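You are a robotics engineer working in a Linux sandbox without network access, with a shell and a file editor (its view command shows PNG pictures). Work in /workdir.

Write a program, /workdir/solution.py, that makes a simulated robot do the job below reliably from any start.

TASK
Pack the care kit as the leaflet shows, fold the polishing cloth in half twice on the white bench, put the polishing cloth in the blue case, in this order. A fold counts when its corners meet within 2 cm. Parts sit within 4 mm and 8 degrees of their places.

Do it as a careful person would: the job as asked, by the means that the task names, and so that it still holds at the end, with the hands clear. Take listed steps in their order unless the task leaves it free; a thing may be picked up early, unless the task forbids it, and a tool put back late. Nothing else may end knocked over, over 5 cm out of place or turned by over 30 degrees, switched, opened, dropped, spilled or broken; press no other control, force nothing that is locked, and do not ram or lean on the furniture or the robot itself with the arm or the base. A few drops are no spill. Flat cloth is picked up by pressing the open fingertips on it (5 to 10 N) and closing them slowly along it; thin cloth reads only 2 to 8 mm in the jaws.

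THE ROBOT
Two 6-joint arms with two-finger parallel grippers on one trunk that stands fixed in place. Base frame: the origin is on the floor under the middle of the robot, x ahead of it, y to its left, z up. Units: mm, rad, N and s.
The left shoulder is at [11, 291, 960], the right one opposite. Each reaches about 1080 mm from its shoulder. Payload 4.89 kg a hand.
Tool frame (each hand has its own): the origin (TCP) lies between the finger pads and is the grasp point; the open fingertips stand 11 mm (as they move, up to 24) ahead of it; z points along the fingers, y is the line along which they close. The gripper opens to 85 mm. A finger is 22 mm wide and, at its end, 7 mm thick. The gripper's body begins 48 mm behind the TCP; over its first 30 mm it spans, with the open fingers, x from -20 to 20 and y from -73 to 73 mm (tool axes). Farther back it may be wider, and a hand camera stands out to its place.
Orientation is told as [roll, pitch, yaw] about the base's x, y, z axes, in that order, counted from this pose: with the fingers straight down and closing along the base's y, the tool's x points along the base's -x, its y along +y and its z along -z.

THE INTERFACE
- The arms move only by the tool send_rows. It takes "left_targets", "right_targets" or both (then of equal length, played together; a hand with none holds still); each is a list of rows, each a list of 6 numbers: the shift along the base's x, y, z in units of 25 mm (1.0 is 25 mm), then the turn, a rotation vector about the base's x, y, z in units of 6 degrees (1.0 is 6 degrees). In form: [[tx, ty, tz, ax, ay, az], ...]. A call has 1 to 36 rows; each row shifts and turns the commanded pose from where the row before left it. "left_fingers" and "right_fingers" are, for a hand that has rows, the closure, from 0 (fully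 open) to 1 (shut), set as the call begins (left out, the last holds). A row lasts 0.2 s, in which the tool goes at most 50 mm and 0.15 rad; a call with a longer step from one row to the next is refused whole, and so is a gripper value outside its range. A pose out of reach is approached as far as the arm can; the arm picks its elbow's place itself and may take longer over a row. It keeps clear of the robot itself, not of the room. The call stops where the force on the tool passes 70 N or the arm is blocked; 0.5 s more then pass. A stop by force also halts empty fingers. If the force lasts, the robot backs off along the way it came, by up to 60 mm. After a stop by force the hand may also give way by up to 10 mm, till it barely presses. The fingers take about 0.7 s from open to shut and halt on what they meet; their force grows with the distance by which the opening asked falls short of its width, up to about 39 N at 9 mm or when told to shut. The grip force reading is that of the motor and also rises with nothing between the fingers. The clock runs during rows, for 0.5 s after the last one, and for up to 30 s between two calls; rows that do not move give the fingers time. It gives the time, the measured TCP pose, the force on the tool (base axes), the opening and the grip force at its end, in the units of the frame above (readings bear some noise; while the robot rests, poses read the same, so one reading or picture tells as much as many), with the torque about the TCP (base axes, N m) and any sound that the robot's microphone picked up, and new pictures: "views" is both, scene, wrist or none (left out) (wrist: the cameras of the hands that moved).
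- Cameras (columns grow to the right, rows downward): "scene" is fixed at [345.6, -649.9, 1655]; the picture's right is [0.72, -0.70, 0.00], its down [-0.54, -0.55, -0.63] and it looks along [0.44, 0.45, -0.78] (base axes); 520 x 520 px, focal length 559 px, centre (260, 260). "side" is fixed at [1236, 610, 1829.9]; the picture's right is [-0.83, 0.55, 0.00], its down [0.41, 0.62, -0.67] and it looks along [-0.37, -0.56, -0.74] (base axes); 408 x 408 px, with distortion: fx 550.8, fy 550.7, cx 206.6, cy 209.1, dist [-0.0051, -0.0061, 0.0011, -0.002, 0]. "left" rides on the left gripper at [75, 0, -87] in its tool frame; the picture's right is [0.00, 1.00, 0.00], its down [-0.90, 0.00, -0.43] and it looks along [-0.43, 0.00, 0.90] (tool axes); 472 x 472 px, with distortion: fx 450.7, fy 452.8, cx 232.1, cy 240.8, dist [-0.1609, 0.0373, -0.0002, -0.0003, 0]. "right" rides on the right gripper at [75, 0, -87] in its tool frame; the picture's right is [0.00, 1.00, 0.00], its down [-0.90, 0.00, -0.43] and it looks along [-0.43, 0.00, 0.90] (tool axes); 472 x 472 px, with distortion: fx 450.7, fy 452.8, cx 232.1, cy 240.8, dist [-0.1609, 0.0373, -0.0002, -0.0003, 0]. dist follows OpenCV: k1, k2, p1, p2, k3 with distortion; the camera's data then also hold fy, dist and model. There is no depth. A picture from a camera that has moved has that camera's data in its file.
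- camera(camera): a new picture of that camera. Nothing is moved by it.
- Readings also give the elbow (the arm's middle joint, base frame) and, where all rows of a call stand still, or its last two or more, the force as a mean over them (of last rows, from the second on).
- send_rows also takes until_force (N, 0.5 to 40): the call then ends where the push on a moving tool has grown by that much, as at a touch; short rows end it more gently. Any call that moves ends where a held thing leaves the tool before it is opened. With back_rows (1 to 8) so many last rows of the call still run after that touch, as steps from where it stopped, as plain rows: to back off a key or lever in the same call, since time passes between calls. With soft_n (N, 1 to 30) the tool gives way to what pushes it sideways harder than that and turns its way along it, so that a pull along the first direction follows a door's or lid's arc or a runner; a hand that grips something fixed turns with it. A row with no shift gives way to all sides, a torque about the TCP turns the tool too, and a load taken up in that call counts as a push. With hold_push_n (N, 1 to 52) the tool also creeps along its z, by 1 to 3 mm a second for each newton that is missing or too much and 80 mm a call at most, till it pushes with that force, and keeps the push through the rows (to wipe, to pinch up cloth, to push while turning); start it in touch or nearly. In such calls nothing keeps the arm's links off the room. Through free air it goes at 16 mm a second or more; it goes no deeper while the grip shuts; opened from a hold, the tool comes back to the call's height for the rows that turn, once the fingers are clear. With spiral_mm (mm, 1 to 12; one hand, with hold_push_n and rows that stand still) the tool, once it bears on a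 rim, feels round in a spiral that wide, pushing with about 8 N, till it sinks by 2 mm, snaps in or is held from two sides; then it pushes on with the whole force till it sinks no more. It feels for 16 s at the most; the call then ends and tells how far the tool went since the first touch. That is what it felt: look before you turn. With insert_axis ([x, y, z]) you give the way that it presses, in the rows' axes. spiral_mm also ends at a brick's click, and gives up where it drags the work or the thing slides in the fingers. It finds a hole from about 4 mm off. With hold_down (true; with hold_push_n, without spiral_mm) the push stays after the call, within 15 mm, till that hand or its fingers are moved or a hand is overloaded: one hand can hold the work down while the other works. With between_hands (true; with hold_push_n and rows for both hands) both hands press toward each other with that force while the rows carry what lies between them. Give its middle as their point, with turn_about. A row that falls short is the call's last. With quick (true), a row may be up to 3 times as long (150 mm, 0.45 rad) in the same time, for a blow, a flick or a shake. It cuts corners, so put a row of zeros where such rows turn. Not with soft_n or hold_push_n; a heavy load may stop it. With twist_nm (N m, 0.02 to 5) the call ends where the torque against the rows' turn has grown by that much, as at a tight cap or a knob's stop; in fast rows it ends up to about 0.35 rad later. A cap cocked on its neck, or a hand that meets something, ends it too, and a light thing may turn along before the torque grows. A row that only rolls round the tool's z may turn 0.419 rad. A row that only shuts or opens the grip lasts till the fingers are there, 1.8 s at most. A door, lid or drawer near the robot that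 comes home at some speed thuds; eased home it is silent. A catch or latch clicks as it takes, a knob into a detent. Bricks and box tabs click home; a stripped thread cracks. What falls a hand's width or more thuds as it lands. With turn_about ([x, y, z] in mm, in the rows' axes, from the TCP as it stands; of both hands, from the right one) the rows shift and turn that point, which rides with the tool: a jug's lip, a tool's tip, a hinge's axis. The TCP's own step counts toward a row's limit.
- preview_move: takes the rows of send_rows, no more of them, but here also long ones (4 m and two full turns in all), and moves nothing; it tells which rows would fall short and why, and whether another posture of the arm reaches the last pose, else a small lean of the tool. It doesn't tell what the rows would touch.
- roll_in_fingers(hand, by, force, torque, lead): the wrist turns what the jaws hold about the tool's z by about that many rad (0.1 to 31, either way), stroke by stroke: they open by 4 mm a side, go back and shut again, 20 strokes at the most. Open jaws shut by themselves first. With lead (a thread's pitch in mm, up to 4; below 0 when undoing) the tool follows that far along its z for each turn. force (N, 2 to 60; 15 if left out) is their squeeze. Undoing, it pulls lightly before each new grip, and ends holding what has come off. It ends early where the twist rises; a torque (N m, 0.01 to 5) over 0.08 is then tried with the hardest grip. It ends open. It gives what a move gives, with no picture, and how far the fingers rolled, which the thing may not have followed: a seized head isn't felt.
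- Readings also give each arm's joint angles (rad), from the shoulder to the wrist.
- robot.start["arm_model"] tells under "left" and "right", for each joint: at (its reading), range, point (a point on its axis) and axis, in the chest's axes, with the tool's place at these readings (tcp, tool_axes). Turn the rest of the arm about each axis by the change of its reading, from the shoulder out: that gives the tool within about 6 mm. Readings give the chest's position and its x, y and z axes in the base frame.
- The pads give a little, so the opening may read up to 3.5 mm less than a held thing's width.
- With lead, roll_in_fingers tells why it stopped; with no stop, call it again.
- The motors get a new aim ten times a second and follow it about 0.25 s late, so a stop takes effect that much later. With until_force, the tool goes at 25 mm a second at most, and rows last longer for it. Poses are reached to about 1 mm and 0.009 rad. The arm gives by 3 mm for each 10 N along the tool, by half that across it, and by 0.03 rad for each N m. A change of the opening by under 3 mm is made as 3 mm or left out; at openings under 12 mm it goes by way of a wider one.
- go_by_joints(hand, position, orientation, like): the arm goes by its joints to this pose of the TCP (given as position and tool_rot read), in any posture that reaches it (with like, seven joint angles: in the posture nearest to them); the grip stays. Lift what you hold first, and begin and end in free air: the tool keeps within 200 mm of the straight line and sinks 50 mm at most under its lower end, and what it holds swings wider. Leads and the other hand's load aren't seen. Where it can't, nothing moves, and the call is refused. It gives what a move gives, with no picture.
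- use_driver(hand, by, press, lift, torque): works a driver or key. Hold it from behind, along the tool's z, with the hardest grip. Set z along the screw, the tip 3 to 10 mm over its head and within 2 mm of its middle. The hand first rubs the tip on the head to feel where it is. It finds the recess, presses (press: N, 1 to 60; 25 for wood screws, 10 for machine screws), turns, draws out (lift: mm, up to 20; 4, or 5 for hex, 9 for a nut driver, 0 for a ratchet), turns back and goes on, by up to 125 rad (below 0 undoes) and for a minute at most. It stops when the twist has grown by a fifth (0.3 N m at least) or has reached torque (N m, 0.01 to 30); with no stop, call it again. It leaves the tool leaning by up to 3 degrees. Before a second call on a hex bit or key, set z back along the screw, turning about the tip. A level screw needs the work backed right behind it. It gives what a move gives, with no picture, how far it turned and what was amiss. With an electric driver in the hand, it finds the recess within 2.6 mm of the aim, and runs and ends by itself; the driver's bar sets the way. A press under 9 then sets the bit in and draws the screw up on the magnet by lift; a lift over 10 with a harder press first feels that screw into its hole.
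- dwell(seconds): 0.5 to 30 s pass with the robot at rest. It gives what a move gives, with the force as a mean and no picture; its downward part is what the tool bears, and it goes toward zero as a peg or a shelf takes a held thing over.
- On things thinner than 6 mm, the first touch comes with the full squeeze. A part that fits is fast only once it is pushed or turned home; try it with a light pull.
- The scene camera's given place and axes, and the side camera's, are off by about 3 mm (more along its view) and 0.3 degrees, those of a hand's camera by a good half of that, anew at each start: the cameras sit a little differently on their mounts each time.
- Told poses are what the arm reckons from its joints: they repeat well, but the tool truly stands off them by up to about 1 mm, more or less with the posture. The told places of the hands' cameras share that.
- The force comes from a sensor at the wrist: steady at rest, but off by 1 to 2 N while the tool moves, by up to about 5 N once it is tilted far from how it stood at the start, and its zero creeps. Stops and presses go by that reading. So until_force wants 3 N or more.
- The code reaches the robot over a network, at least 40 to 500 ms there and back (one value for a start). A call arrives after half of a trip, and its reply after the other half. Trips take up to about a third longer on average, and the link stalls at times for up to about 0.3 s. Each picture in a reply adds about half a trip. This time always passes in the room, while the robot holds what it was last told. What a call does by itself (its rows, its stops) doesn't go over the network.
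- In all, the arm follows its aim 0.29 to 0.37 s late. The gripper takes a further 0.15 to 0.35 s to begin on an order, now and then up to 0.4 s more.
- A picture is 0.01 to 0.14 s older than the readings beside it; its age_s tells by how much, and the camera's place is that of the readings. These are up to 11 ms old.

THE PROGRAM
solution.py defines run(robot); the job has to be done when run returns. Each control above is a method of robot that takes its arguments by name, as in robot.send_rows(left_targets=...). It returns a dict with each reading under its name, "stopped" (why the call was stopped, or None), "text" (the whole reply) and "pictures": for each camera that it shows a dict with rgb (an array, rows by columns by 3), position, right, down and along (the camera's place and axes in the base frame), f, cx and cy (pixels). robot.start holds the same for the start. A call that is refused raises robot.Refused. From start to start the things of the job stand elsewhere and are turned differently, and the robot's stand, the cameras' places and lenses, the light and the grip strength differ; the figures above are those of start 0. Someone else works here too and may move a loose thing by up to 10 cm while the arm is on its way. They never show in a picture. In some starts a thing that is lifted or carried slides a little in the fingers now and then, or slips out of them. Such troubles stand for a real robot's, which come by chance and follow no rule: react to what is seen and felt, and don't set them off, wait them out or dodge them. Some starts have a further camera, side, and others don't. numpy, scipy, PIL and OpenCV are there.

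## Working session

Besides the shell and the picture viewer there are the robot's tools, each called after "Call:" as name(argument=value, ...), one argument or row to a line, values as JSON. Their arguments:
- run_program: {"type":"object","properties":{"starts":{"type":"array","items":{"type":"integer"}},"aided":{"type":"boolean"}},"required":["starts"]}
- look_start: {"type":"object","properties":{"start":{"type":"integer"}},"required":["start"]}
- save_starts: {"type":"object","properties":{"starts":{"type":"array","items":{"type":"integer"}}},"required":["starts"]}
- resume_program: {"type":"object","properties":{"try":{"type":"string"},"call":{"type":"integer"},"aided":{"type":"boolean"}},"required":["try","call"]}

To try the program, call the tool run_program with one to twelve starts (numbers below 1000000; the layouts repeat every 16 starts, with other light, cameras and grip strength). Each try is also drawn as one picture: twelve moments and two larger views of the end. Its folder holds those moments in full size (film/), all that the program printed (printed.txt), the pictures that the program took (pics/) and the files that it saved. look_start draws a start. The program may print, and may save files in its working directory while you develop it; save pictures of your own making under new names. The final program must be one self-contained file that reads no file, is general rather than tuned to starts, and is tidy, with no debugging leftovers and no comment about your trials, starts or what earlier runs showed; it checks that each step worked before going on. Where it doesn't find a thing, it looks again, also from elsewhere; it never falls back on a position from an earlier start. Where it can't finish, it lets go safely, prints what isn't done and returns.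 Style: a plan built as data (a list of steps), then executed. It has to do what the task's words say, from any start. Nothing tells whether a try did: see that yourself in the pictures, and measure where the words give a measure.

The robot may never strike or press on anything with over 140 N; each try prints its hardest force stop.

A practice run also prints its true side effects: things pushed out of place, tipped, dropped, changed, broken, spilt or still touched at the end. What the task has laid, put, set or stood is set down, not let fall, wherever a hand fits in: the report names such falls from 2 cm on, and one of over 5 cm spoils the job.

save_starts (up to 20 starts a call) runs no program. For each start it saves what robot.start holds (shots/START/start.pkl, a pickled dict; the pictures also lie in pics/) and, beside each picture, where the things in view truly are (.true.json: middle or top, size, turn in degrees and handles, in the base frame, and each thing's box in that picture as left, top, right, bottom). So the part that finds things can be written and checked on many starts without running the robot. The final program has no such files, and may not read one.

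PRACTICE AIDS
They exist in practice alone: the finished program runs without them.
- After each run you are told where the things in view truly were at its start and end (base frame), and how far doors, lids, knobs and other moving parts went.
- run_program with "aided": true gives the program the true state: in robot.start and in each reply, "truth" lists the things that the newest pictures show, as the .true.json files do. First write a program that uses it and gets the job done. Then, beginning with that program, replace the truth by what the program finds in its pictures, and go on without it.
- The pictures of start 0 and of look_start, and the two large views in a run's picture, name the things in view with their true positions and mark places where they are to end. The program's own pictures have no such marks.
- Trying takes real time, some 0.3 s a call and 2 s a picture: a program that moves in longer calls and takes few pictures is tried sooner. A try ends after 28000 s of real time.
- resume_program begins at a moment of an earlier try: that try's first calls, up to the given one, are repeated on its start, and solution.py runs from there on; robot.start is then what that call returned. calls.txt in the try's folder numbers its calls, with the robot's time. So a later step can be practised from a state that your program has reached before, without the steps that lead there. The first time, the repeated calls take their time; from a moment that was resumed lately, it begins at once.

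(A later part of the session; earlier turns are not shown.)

View /workdir/v/a.png

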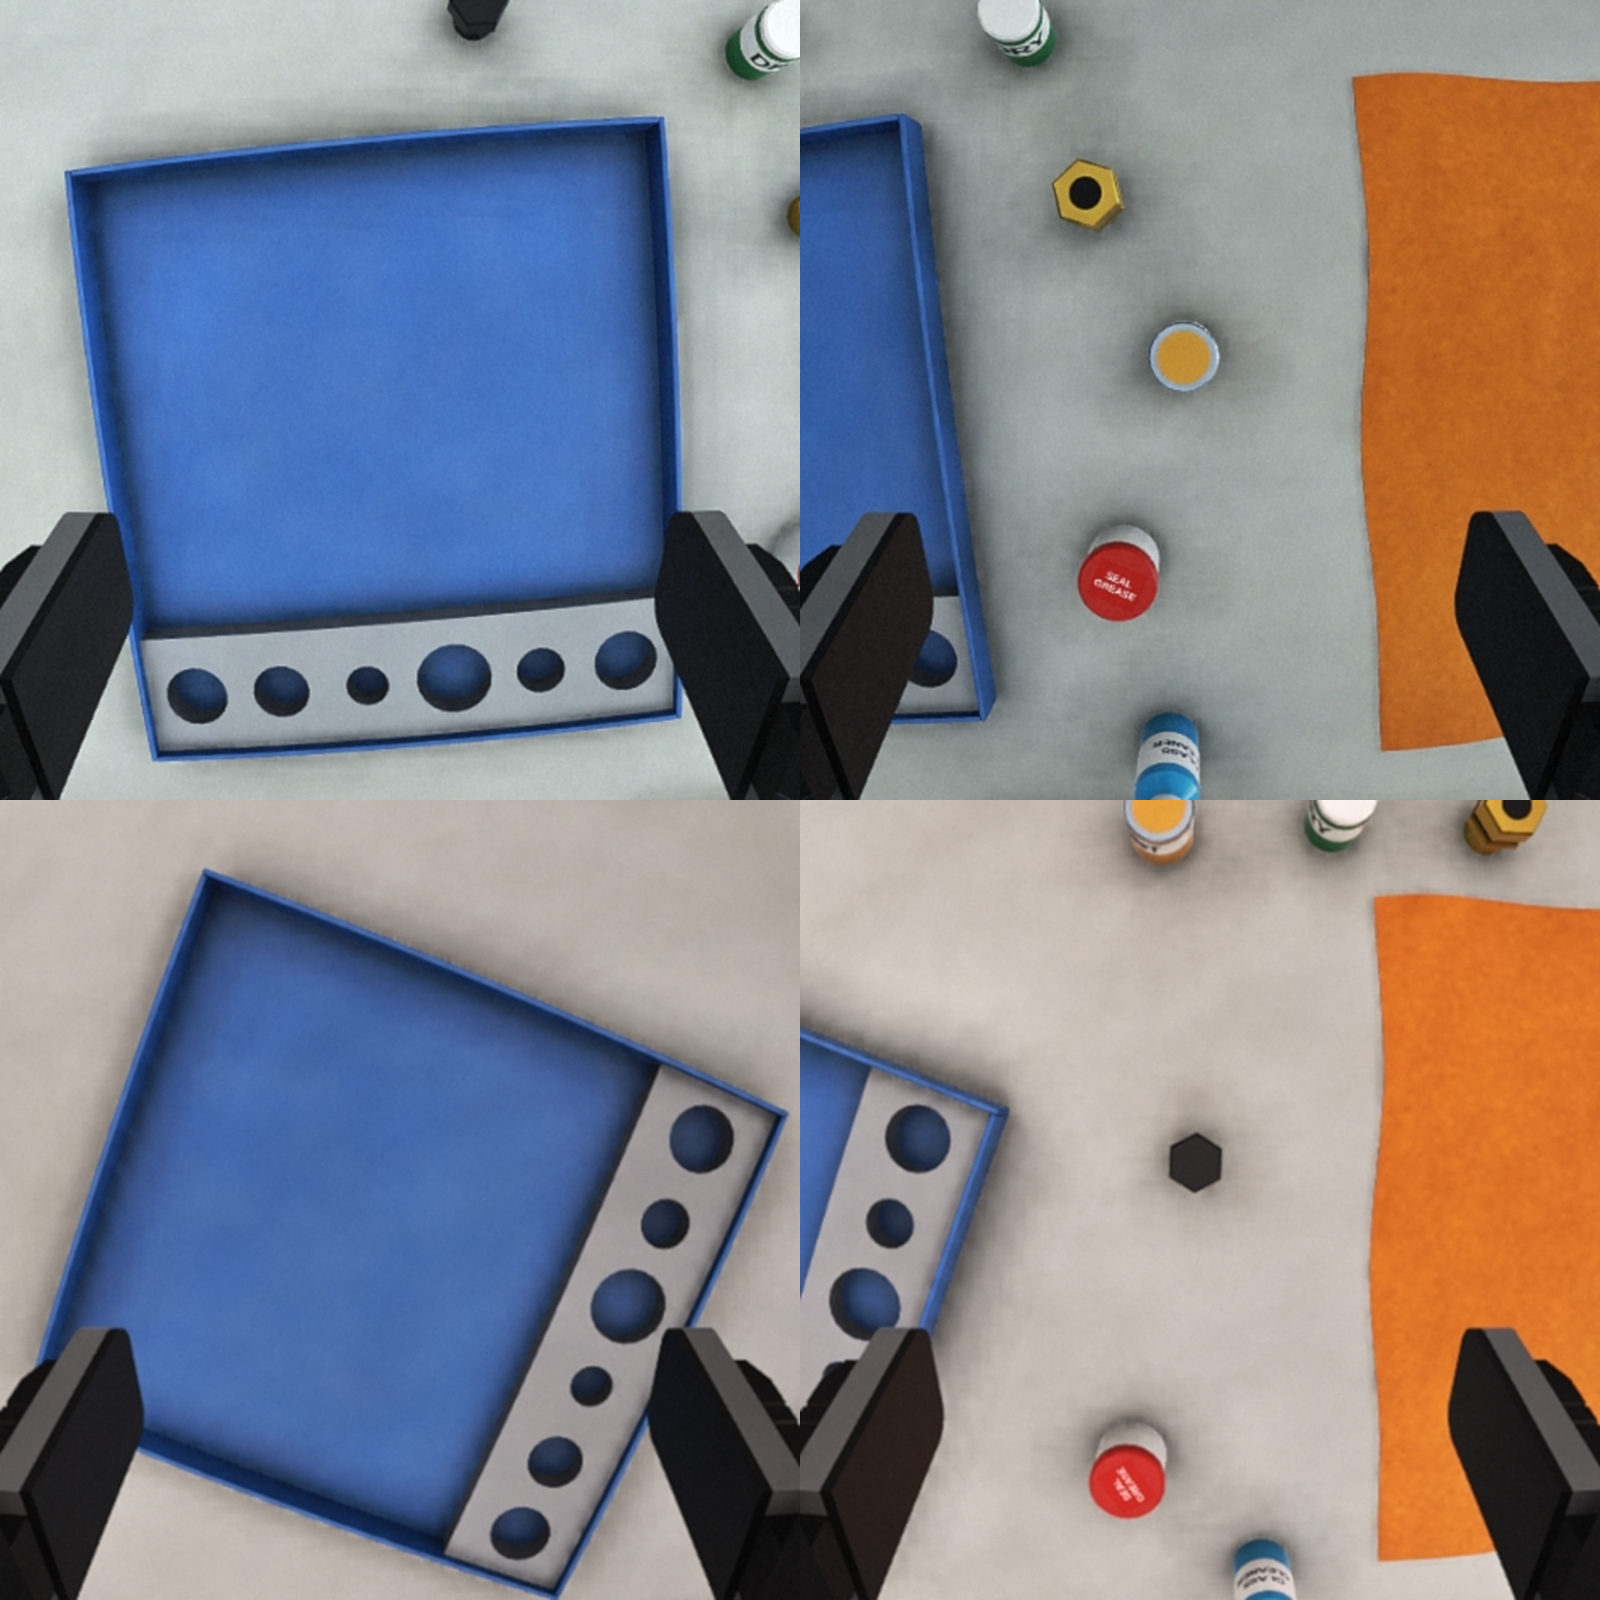

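View /workdir/v/b.png

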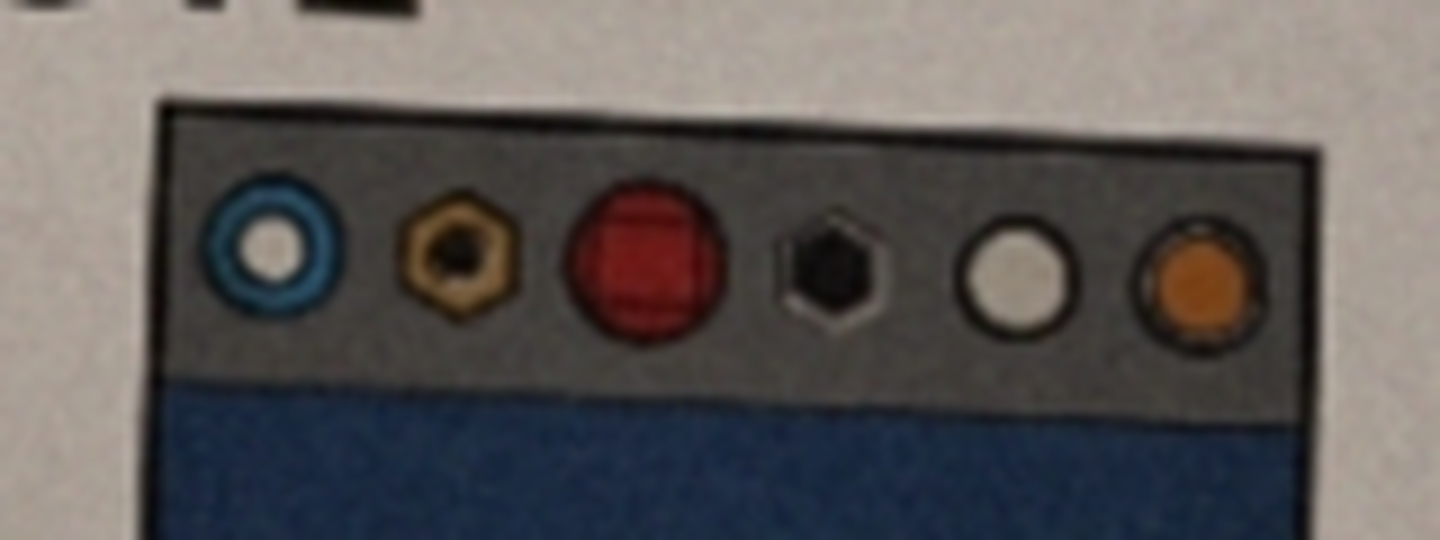

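```bash
cd /workdir; mkdir -p src; cat > src/a_base.py <<'E'
import math

import cv2
import numpy as np
from scipy import ndimage
from scipy.optimize import least_squares
from scipy.spatial.transform import Rotation

HANDS = ("left", "right")
UP = np.array([0.0, 0.0, 1.0])
TOOL_DOWN = np.diag([-1.0, 1.0, -1.0])
CAMERA_AT = np.array([75.0, 0.0, -87.0])
CAMERA_PITCH = math.atan2(0.43, 0.90)
MAX_OPENING = 85.0


class Trouble(Exception):
    """A step that could not be done."""


# ---------------------------------------------------------------- geometry

def unit(v):
    return np.asarray(v, float) / np.linalg.norm(v)


def dist(a, b):
    return float(np.linalg.norm(np.asarray(a, float) - np.asarray(b, float)))


def heading(angle):
    return np.array([math.cos(angle), math.sin(angle)])


def bearing(v):
    return math.atan2(v[1], v[0])


def wrap(angle, period=2 * math.pi):
    return (angle + period / 2) % period - period / 2


def at(xy, z):
    return np.array([xy[0], xy[1], z], float)


def turn(vector):
    return Rotation.from_rotvec(vector).as_matrix()


def turn_between(a, b):
    return Rotation.from_matrix(b @ a.T).as_rotvec()


def tool(yaw=0.0, lean=0.0, towards=None):
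    """Tool axes: fingers down, turned by yaw, their tips swung by lean towards a bearing."""
    towards = yaw if towards is None else towards
    return turn(lean * at(heading(towards - math.pi / 2), 0)) @ turn(yaw * UP) @ TOOL_DOWN


# ---------------------------------------------------------------- arms

class Reach:
    """Closed-form joint angles of one arm in its working posture (elbow up)."""

    def __init__(self, model, chest):
        points = np.array(model["point"], float)
        self.mirror = np.diag([1.0, -np.sign(points[0, 1]), 1.0])
        self.base = self.mirror @ (points[0] + chest)
        axis = np.array(model["axis"][1], float)
        flat = lambda v: np.linalg.norm(v - (v @ axis) * axis)
        self.upper = flat(points[3] - points[1])
        self.fore = flat(points[4] - points[3])
        self.offset = abs((points[5] - points[0]) @ axis)
        along = np.array(model["axis"][6], float)
        link = points[6] - points[5]
        self.wrist = np.linalg.norm(link - (link @ along) * along)
        self.hand = abs((np.array(model["tcp"]) - points[5]) @ along)
        self.roll_limit = model["range"][6][1]

    def joints(self, p, axes):
        """Spare reach in mm, wrist bend and wrist roll at a pose."""
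        x, z = self.mirror @ axes[:, 0], self.mirror @ axes[:, 2]
        w = self.mirror @ p - self.hand * z - self.base
        radius = math.hypot(w[0], w[1])
        if radius < 2 * self.offset:
            return -1e3, 0.0, 0.0
        swing = bearing(w) - math.asin(self.offset / radius)
        side = at(heading(swing + math.pi / 2), 0)
        link = unit(np.cross(z, side))
        span = np.linalg.norm(w - self.offset * side - self.wrist * link)
        spare = min(self.upper + self.fore - span, span - 200.0)
        roll = math.atan2(np.cross(link, -x) @ z, link @ -x)
        return spare, math.asin(np.clip(side @ z, -1, 1)), roll

    def slack(self, p, axes):
        """Above zero where the pose is reached with room to spare (about mm)."""
        spare, bend, roll = self.joints(np.asarray(p, float), axes)
        return min(spare - 6.0, 300 * (1.15 - abs(bend)), 300 * (self.roll_limit - 0.08 - abs(roll)))


class Rig:
    """The robot, with the poses that its hands were last sent to."""

    def __init__(self, robot):
        self.robot = robot
        self.reply = robot.start
        chest = np.array(robot.start["chest position"], float)
        self.reach = {h: Reach(robot.start["arm_model"][h], chest) for h in HANDS}
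        self.aim = {h: self.pose(h) for h in HANDS}

    def pose(self, hand):
        rpy = self.reply[hand + "_tool_rot"]
        return (np.array(self.reply[hand + "_position"], float),
                Rotation.from_euler("xyz", rpy).as_matrix() @ TOOL_DOWN)

    def opening(self, hand):
        return float(self.reply[hand + "_gripper_width"])

    def force(self, hand):
        return np.array(self.reply[hand + "_force"], float)

    def send(self, paths, openings=None, **options):
        """Plays poses, one a row, for one or both hands. Tells whether all were reached."""
        count = max(len(path) for path in paths.values())
        paths = {h: list(path) + [path[-1]] * (count - len(path)) for h, path in paths.items()}
        for first in range(0, count, 36):
            call = dict(options)
            for hand, path in paths.items():
                rows = []
                for p, axes in path[first:first + 36]:
                    was, was_axes = self.aim[hand]
                    rows.append([float(v) for v in (*((p - was) / 25), *(np.degrees(turn_between(was_axes, axes)) / 6))])
                    self.aim[hand] = (np.array(p, float), axes)
                call[hand + "_targets"] = rows
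                if openings and hand in openings and first == 0:
                    call[hand + "_fingers"] = float(np.clip(1 - openings[hand] / MAX_OPENING, 0, 1))
            self.reply = self.robot.send_rows(**call)
            astray = any(dist(self.pose(h)[0], self.aim[h][0]) > 8 for h in paths)
            if self.reply["stopped"] or astray or "hold_push_n" in options:
                for hand in paths:
                    self.aim[hand] = self.pose(hand)
                if self.reply["stopped"] or "hold_push_n" not in options:
                    return False
        return True

    def line(self, hand, poses, step=45.0, swing=0.14, start=None):
        """Poses, one a row, along straight lines through the given ones."""
        path = []
        was, was_axes = start or self.aim[hand]
        for p, axes in poses:
            p = np.asarray(p, float)
            axes = was_axes if axes is None else axes
            vector = turn_between(was_axes, axes)
            count = max(1, math.ceil(dist(p, was) / step), math.ceil(np.linalg.norm(vector) / swing))
            path += [(was + (p - was) * k / count, turn(vector * k / count) @ was_axes) for k in range(1, count + 1)]
            was, was_axes = p, axes
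        return path

    def move(self, hand, p, axes=None, step=45.0, opening=None, **options):
        openings = None if opening is None else {hand: opening}
        return self.send({hand: self.line(hand, [(p, axes)], step)}, openings, **options)

    def stay(self, hands, rows=1, openings=None, **options):
        return self.send({h: [self.aim[h]] * rows for h in hands}, openings, **options)
E
cat > src/dev.py <<'E'
import pickle, json
def truth(reply):
    return {t['name']: t for t in reply.get('truth', [])}
def show(rig, tag='', hands=HANDS):
    r = rig.reply
    print(tag, 't=%.1f' % r['time_s'], r['stopped'] or '', *[f"{h[0]}: p{r[h+'_position']} err{np.round(rig.pose(h)[0]-rig.aim[h][0],1).tolist()} rerr{np.round(turn_between(rig.aim[h][1],rig.pose(h)[1]),3).tolist()} F{r[h+'_force']} w{r[h+'_gripper_width']} g{r[h+'_gripper_force']}" for h in hands])
def look_pose(target, d, yaw=0.0, lean=-0.3):
    R = tool(yaw, lean)
    look = R @ np.array([-0.43, 0, 0.9])
    return np.asarray(target, float) - unit(look) * d - R @ CAMERA_AT, R
E
cat > e2.py <<'E'
def run(robot):
    rig = Rig(robot); T = truth(robot.start); out = []
    def snap(h, tag):
        r = robot.camera(camera=h); T.update(truth(r))
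        out.append((tag, h, r['pictures'][h], rig.pose(h)))
    bx, by, _ = T['white bench']['top']
    rig.move('left', [bx-170, by-30, 1060], tool(0, 0.6)); show(rig, 'leaf', ['left']); snap('left', 'leaflet')
    print(rig.reach['left'].joints(*rig.pose('left')), rig.reply['left_joint angles'])
    print(T.get('leaflet'))
    cl = T['polishing cloth']['centre']
    p, R = look_pose([cl[0], cl[1], 740], 520, 0, -0.2)
    rig.move('left', p, R); snap('left', 'cloth')
    rig.move('left', [450, 450, 1050], tool())
    C = T['care case']['centre']
    for tag, tg, d, yaw, lean in [('case', C[:2], 480, 0, -0.2), ('parts', [bx-230, by-130], 420, 0, -0.2), ('parts', [bx-30, by-130], 420, 0, -0.1)]:
        p, R = look_pose([*tg, 740], d, yaw, lean)
        rig.move('right', p, R); show(rig, tag, ['right']); snap('right', tag)
        print(rig.reach['right'].slack(p, R), rig.reach['right'].joints(*rig.pose('right')), rig.reply['right_joint angles'])
    pickle.dump((out, T), open('data.pkl', 'wb'))
E
cat src/a_base.py src/dev.py e2.py > solution.py
```

```text
(no output)
```

Call:
run_program(
  starts=[16,17,18,19],
  aided=true,
)

```text
start 16: the program ran to its end; ended at 14 s after 11 calls; force stops 0; side effects: none; picture: runs/003_start16/film.png
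truly, at the start (base frame, mm): care case middle [815.0, -401.0, 752.0], turned -85.0 degrees; glass cleaner bottle middle [970.0, -164.0, 778.0], turned -120.0 degrees; brass gland middle [699.0, -196.0, 759.0], turned -137.0 degrees; grease tub middle [870.0, -186.0, 758.0], turned 66.0 degrees; stopping plug middle [612.0, -363.0, 754.0], turned 4.0 degrees; drying capsule middle [622.0, -228.0, 761.0], turned 98.0 degrees; touch-up paint pot middle [768.0, -155.0, 758.0], turned 46.0 degrees; polishing cloth middle [798.0, 104.0, 741.0], its own corners [[606.0, 265.0, 741.0], [640.0, -77.0, 741.0], [980.0, -50.0, 741.0], [947.0, 291.0, 741.0]], 100% lying open; white bench top [907.0, -50.0, 740.0], turned -90.0 degrees; blue case top [784.0, -404.0, 744.0], turned -85.0 degrees
truly, at the end (base frame, mm): care case middle [815.0, -401.0, 752.0], turned -85.0 degrees; glass cleaner bottle middle [970.0, -164.0, 778.0], turned -120.0 degrees; brass gland middle [699.0, -196.0, 759.0], turned -137.0 degrees; grease tub middle [870.0, -186.0, 758.0], turned 66.0 degrees; stopping plug middle [612.0, -363.0, 754.0], turned 4.0 degrees; drying capsule middle [622.0, -228.0, 761.0], turned 98.0 degrees; touch-up paint pot middle [768.0, -155.0, 758.0], turned 46.0 degrees; polishing cloth middle [798.0, 104.0, 741.0], its own corners [[606.0, 265.0, 741.0], [640.0, -77.0, 741.0], [980.0, -50.0, 741.0], [947.0, 291.0, 741.0]], 100% lying open; white bench top [907.0, -50.0, 740.0], turned -90.0 degrees; blue case top [784.0, -404.0, 744.0], turned -85.0 degrees; leaflet middle [1125.0, -67.0, 873.0], turned -93.0 degrees
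leaf t=1.9  l: p[736.0, -79.5, 1060.3] err[-1.0, 0.5, 0.3] rerr[0.002, 0.003, -0.004] F[-0.8, 0.8, 0.2] w85.2 g0.0
(np.float64(133.18776150445422), -0.30394246863651725, 0.4766741682862738) [0.564, 0.642, 0.0, 1.159, 2.325, 1.876, 0.476]
{'name': 'leaflet', 'centre': [1125.0, -67.0, 873.0], 'size': [420.0, 193.0, 265.0], 'yaw': -93.0, 'tilt': 0, 'foot_top_z': [740.0, 1005.0]}
case t=9.4  r: p[754.3, -400.6, 1105.3] err[-0.2, 0.4, -0.1] rerr[-0.002, -0.001, 0.0] F[-0.2, 0.2, 0.4] w85.2 g0.0
61.462192564983866 (np.float64(67.90883512088328), -0.03237259866760637, -0.15135241724972648) [-0.155, 0.611, 0.0, 0.822, 1.237, 1.604, -0.152]
parts t=11.5  r: p[630.7, -180.5, 1047.5] err[-0.4, -0.5, 0.3] rerr[-0.003, -0.003, 0.001] F[0.2, -1.4, 0.6] w85.2 g0.1
160.33231036232553 (np.float64(167.07127052718386), 0.029701274321547393, 0.16442358228595735) [0.168, 0.393, 0.0, 1.302, 1.499, 1.543, 0.164]
parts t=13.3  r: p[800.2, -180.0, 1040.5] err[-0.4, 0.0, -0.6] rerr[-0.002, 0.003, 0.001] F[0.7, 0.0, 0.1] w85.2 g0.1
44.706862924538314 (np.float64(50.42140622080808), 0.011962407017155752, 0.1353186268390945) [0.136, 0.784, 0.0, 0.709, 1.391, 1.559, 0.134]

start 17: the program ran to its end; ended at 17 s after 11 calls; force stops 0; side effects: none; picture: runs/003_start17/film.png
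truly, at the start (base frame, mm): care case middle [697.0, -425.0, 752.0], turned -22.0 degrees; glass cleaner bottle middle [867.0, -116.0, 778.0], turned -82.0 degrees; brass gland middle [492.0, -12.0, 759.0], turned 122.0 degrees; grease tub middle [801.0, -184.0, 758.0], turned -148.0 degrees; stopping plug middle [649.0, -151.0, 754.0], turned -33.0 degrees; drying capsule middle [492.0, -87.0, 761.0], turned 12.0 degrees; touch-up paint pot middle [497.0, -166.0, 758.0], turned 34.0 degrees; polishing cloth middle [690.0, 109.0, 741.0], its own corners [[504.0, 276.0, 741.0], [526.0, -67.0, 741.0], [867.0, -51.0, 741.0], [845.0, 291.0, 741.0]], 100% lying open; white bench top [807.0, 0.0, 740.0], turned -90.0 degrees; blue case top [685.0, -453.0, 744.0], turned -22.0 degrees
truly, at the end (base frame, mm): care case middle [697.0, -425.0, 752.0], turned -22.0 degrees; glass cleaner bottle middle [867.0, -116.0, 778.0], turned -82.0 degrees; brass gland middle [492.0, -12.0, 759.0], turned 122.0 degrees; grease tub middle [801.0, -184.0, 758.0], turned -148.0 degrees; stopping plug middle [649.0, -151.0, 754.0], turned -33.0 degrees; drying capsule middle [492.0, -87.0, 761.0], turned 12.0 degrees; touch-up paint pot middle [497.0, -166.0, 758.0], turned 34.0 degrees; polishing cloth middle [690.0, 109.0, 741.0], its own corners [[504.0, 276.0, 741.0], [526.0, -67.0, 741.0], [867.0, -51.0, 741.0], [845.0, 291.0, 741.0]], 100% lying open; white bench top [807.0, 0.0, 740.0], turned -90.0 degrees; blue case top [685.0, -453.0, 744.0], turned -22.0 degrees; leaflet middle [1029.0, -92.0, 873.0], turned -95.0 degrees
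leaf t=1.9  l: p[636.5, -29.8, 1059.9] err[-0.5, 0.2, -0.1] rerr[0.002, 0.007, 0.006] F[0.2, 0.7, 1.3] w85.2 g0.1
(np.float64(230.9291236752365), -0.3165887955428664, 0.5046849925609489) [0.583, 0.394, 0.0, 1.543, 2.449, 1.887, 0.504]
None
case t=10.1  r: p[636.4, -424.8, 1104.9] err[-0.1, 0.2, -0.5] rerr[-0.006, -0.001, -0.001] F[-0.5, 0.4, 0.4] w85.2 g0.1
160.1769579676361 (np.float64(166.87419229281954), -0.0489783227352601, -0.21566021437125343) [-0.223, 0.284, 0.0, 1.304, 1.395, 1.62, -0.216]
parts t=13.4  r: p[530.1, -129.1, 1047.0] err[-1.0, 0.9, -0.2] rerr[-0.006, 0.0, -0.001] F[0.7, 0.1, 0.5] w85.2 g0.2
219.83230876506298 (np.float64(225.6379805154213), 0.050770603516674666, 0.28284921761446696) [0.286, 0.227, 0.0, 1.524, 1.559, 1.518, 0.281]
parts t=16.0  r: p[700.4, -129.1, 1041.0] err[-0.2, 0.9, -0.1] rerr[0.004, 0.005, -0.0] F[0.3, 0.0, 0.3] w85.2 g0.1
113.85896723770566 (np.float64(118.95470729018257), 0.02730177316057896, 0.22398415622506573) [0.225, 0.553, 0.0, 1.094, 1.546, 1.545, 0.223]

start 18: the program ran to its end; ended at 17 s after 11 calls; force stops 0; side effects: none; picture: runs/003_start18/film.png
truly, at the start (base frame, mm): care case middle [700.0, -385.0, 752.0], turned 85.0 degrees; glass cleaner bottle middle [508.0, -124.0, 778.0], turned -10.0 degrees; brass gland middle [578.0, -185.0, 759.0], turned -127.0 degrees; grease tub middle [732.0, -196.0, 758.0], turned 38.0 degrees; stopping plug middle [501.0, -244.0, 754.0], turned 58.0 degrees; drying capsule middle [671.0, -187.0, 761.0], turned 70.0 degrees; touch-up paint pot middle [767.0, -131.0, 758.0], turned -59.0 degrees; polishing cloth middle [673.0, 155.0, 741.0], its own corners [[532.0, 362.0, 741.0], [471.0, 24.0, 741.0], [806.0, -43.0, 741.0], [867.0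, 295.0, 741.0]], 100% lying open; white bench top [807.0, 0.0, 740.0], turned -90.0 degrees; blue case top [731.0, -387.0, 744.0], turned 85.0 degrees
truly, at the end (base frame, mm): care case middle [700.0, -385.0, 752.0], turned 85.0 degrees; glass cleaner bottle middle [508.0, -124.0, 778.0], turned -10.0 degrees; brass gland middle [578.0, -185.0, 759.0], turned -127.0 degrees; grease tub middle [732.0, -196.0, 758.0], turned 38.0 degrees; stopping plug middle [501.0, -244.0, 754.0], turned 58.0 degrees; drying capsule middle [671.0, -187.0, 761.0], turned 70.0 degrees; touch-up paint pot middle [767.0, -131.0, 758.0], turned -59.0 degrees; polishing cloth middle [673.0, 155.0, 741.0], its own corners [[532.0, 362.0, 741.0], [471.0, 24.0, 741.0], [806.0, -43.0, 741.0], [867.0, 295.0, 741.0]], 100% lying open; white bench top [807.0, 0.0, 740.0], turned -90.0 degrees; blue case top [731.0, -387.0, 744.0], turned 85.0 degrees; leaflet middle [1029.0, -158.0, 873.0], turned -100.0 degrees
leaf t=1.9  l: p[637.0, -29.8, 1060.1] err[0.0, 0.2, 0.1] rerr[0.002, -0.002, 0.001] F[-0.2, 0.6, -0.7] w85.3 g0.1
(np.float64(232.545661172383), -0.3185419256204266, 0.49769905966787226) [0.583, 0.393, 0.0, 1.55, 2.464, 1.888, 0.497]
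None
case t=10.2  r: p[639.1, -384.2, 1105.8] err[-0.4, 0.8, 0.4] rerr[-0.002, -0.003, -0.002] F[-0.6, 0.1, -0.2] w85.3 g0.1
156.583030363661 (np.float64(163.3087031649427), -0.03228999641573489, -0.15252508628635705) [-0.157, 0.293, 0.0, 1.288, 1.388, 1.602, -0.154]
parts t=13.4  r: p[530.6, -129.8, 1046.9] err[-0.5, 0.2, -0.3] rerr[-0.002, -0.003, -0.002] F[0.1, 0.0, 0.0] w85.3 g0.2
219.62618946822863 (np.float64(226.5227362993088), 0.053253689129696635, 0.2803568333349582) [0.284, 0.225, 0.0, 1.527, 1.562, 1.517, 0.279]
parts t=16.0  r: p[700.4, -129.6, 1041.4] err[-0.2, 0.4, 0.3] rerr[0.004, 0.002, -0.0] F[-0.2, 0.1, -0.3] w85.3 g0.1
113.66606046931543 (np.float64(119.47072073517177), 0.026582900011644074, 0.22352061620045424) [0.225, 0.55, 0.0, 1.098, 1.55, 1.545, 0.223]

start 19: the program ran to its end; ended at 12 s after 11 calls; force stops 0; side effects: none; picture: runs/003_start19/film.png
truly, at the start (base frame, mm): care case middle [621.0, -248.0, 752.0], turned -96.0 degrees; glass cleaner bottle middle [788.0, -36.0, 778.0], turned -177.0 degrees; brass gland middle [409.0, -29.0, 759.0], turned 172.0 degrees; grease tub middle [500.0, -20.0, 758.0], turned -145.0 degrees; stopping plug middle [607.0, -19.0, 754.0], turned -3.0 degrees; drying capsule middle [714.0, 9.0, 761.0], turned 92.0 degrees; touch-up paint pot middle [683.0, -54.0, 758.0], turned -74.0 degrees; polishing cloth middle [621.0, 279.0, 741.0], its own corners [[446.0, 458.0, 741.0], [446.0, 115.0, 741.0], [787.0, 107.0, 741.0], [788.0, 451.0, 741.0]], 100% lying open; white bench top [757.0, 100.0, 740.0], turned -90.0 degrees; blue case top [590.0, -244.0, 744.0], turned -96.0 degrees; box of glass cleaner middle [1035.0, -515.0, 785.0], turned -89.0 degrees
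truly, at the end (base frame, mm): care case middle [621.0, -248.0, 752.0], turned -96.0 degrees; glass cleaner bottle middle [788.0, -36.0, 778.0], turned -177.0 degrees; brass gland middle [409.0, -29.0, 759.0], turned 172.0 degrees; grease tub middle [500.0, -20.0, 758.0], turned -145.0 degrees; stopping plug middle [607.0, -19.0, 754.0], turned -3.0 degrees; drying capsule middle [714.0, 9.0, 761.0], turned 92.0 degrees; touch-up paint pot middle [683.0, -54.0, 758.0], turned -74.0 degrees; polishing cloth middle [621.0, 279.0, 741.0], its own corners [[446.0, 458.0, 741.0], [446.0, 115.0, 741.0], [787.0, 107.0, 741.0], [788.0, 451.0, 741.0]], 100% lying open; white bench top [757.0, 100.0, 740.0], turned -90.0 degrees; blue case top [590.0, -244.0, 744.0], turned -96.0 degrees; leaflet middle [982.0, 40.0, 873.0], turned -91.0 degrees
leaf t=1.7  l: p[586.5, 70.4, 1060.3] err[-0.5, 0.4, 0.3] rerr[0.004, -0.002, 0.001] F[1.2, 1.0, -0.7] w85.0 g0.0
(np.float64(288.5928254011533), -0.26505800802316476, 0.39885238809352136) [0.475, 0.162, 0.0, 1.861, 2.571, 1.836, 0.4]
None
case t=7.1  r: p[560.2, -247.8, 1105.1] err[-0.3, 0.2, -0.3] rerr[-0.003, -0.005, 0.001] F[-0.4, -0.1, -0.5] w85.0 g0.1
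199.1156978094209 (np.float64(206.40474411015975), 0.01065044374560112, 0.06913328610478973) [0.072, 0.161, 0.0, 1.454, 1.421, 1.56, 0.07]
parts t=9.8  r: p[481.8, -30.5, 1047.1] err[0.7, -0.5, -0.1] rerr[-0.002, -0.001, 0.0] F[-0.6, -0.3, -0.1] w85.0 g0.1
207.85570867463048 (np.float64(213.5737490398177), 0.08815524839594256, 0.46355830249849517) [0.471, 0.264, 0.0, 1.482, 1.567, 1.482, 0.464]
parts t=12.2  r: p[650.1, -30.4, 1041.3] err[-0.5, -0.4, 0.2] rerr[0.002, 0.001, -0.0] F[-0.2, 0.0, -0.4] w85.0 g0.1
111.61871096695177 (np.float64(118.15398324292323), 0.03919127208352579, 0.37746388503978334) [0.379, 0.557, 0.0, 1.089, 1.553, 1.532, 0.377]
```

```bash
cd /workdir; sed -i -e '/^ *print(/d' -e "s/ show(rig, [^)]*);//" e2.py; cat src/a_base.py src/dev.py e2.py > solution.py
```

```text
(no output)
```

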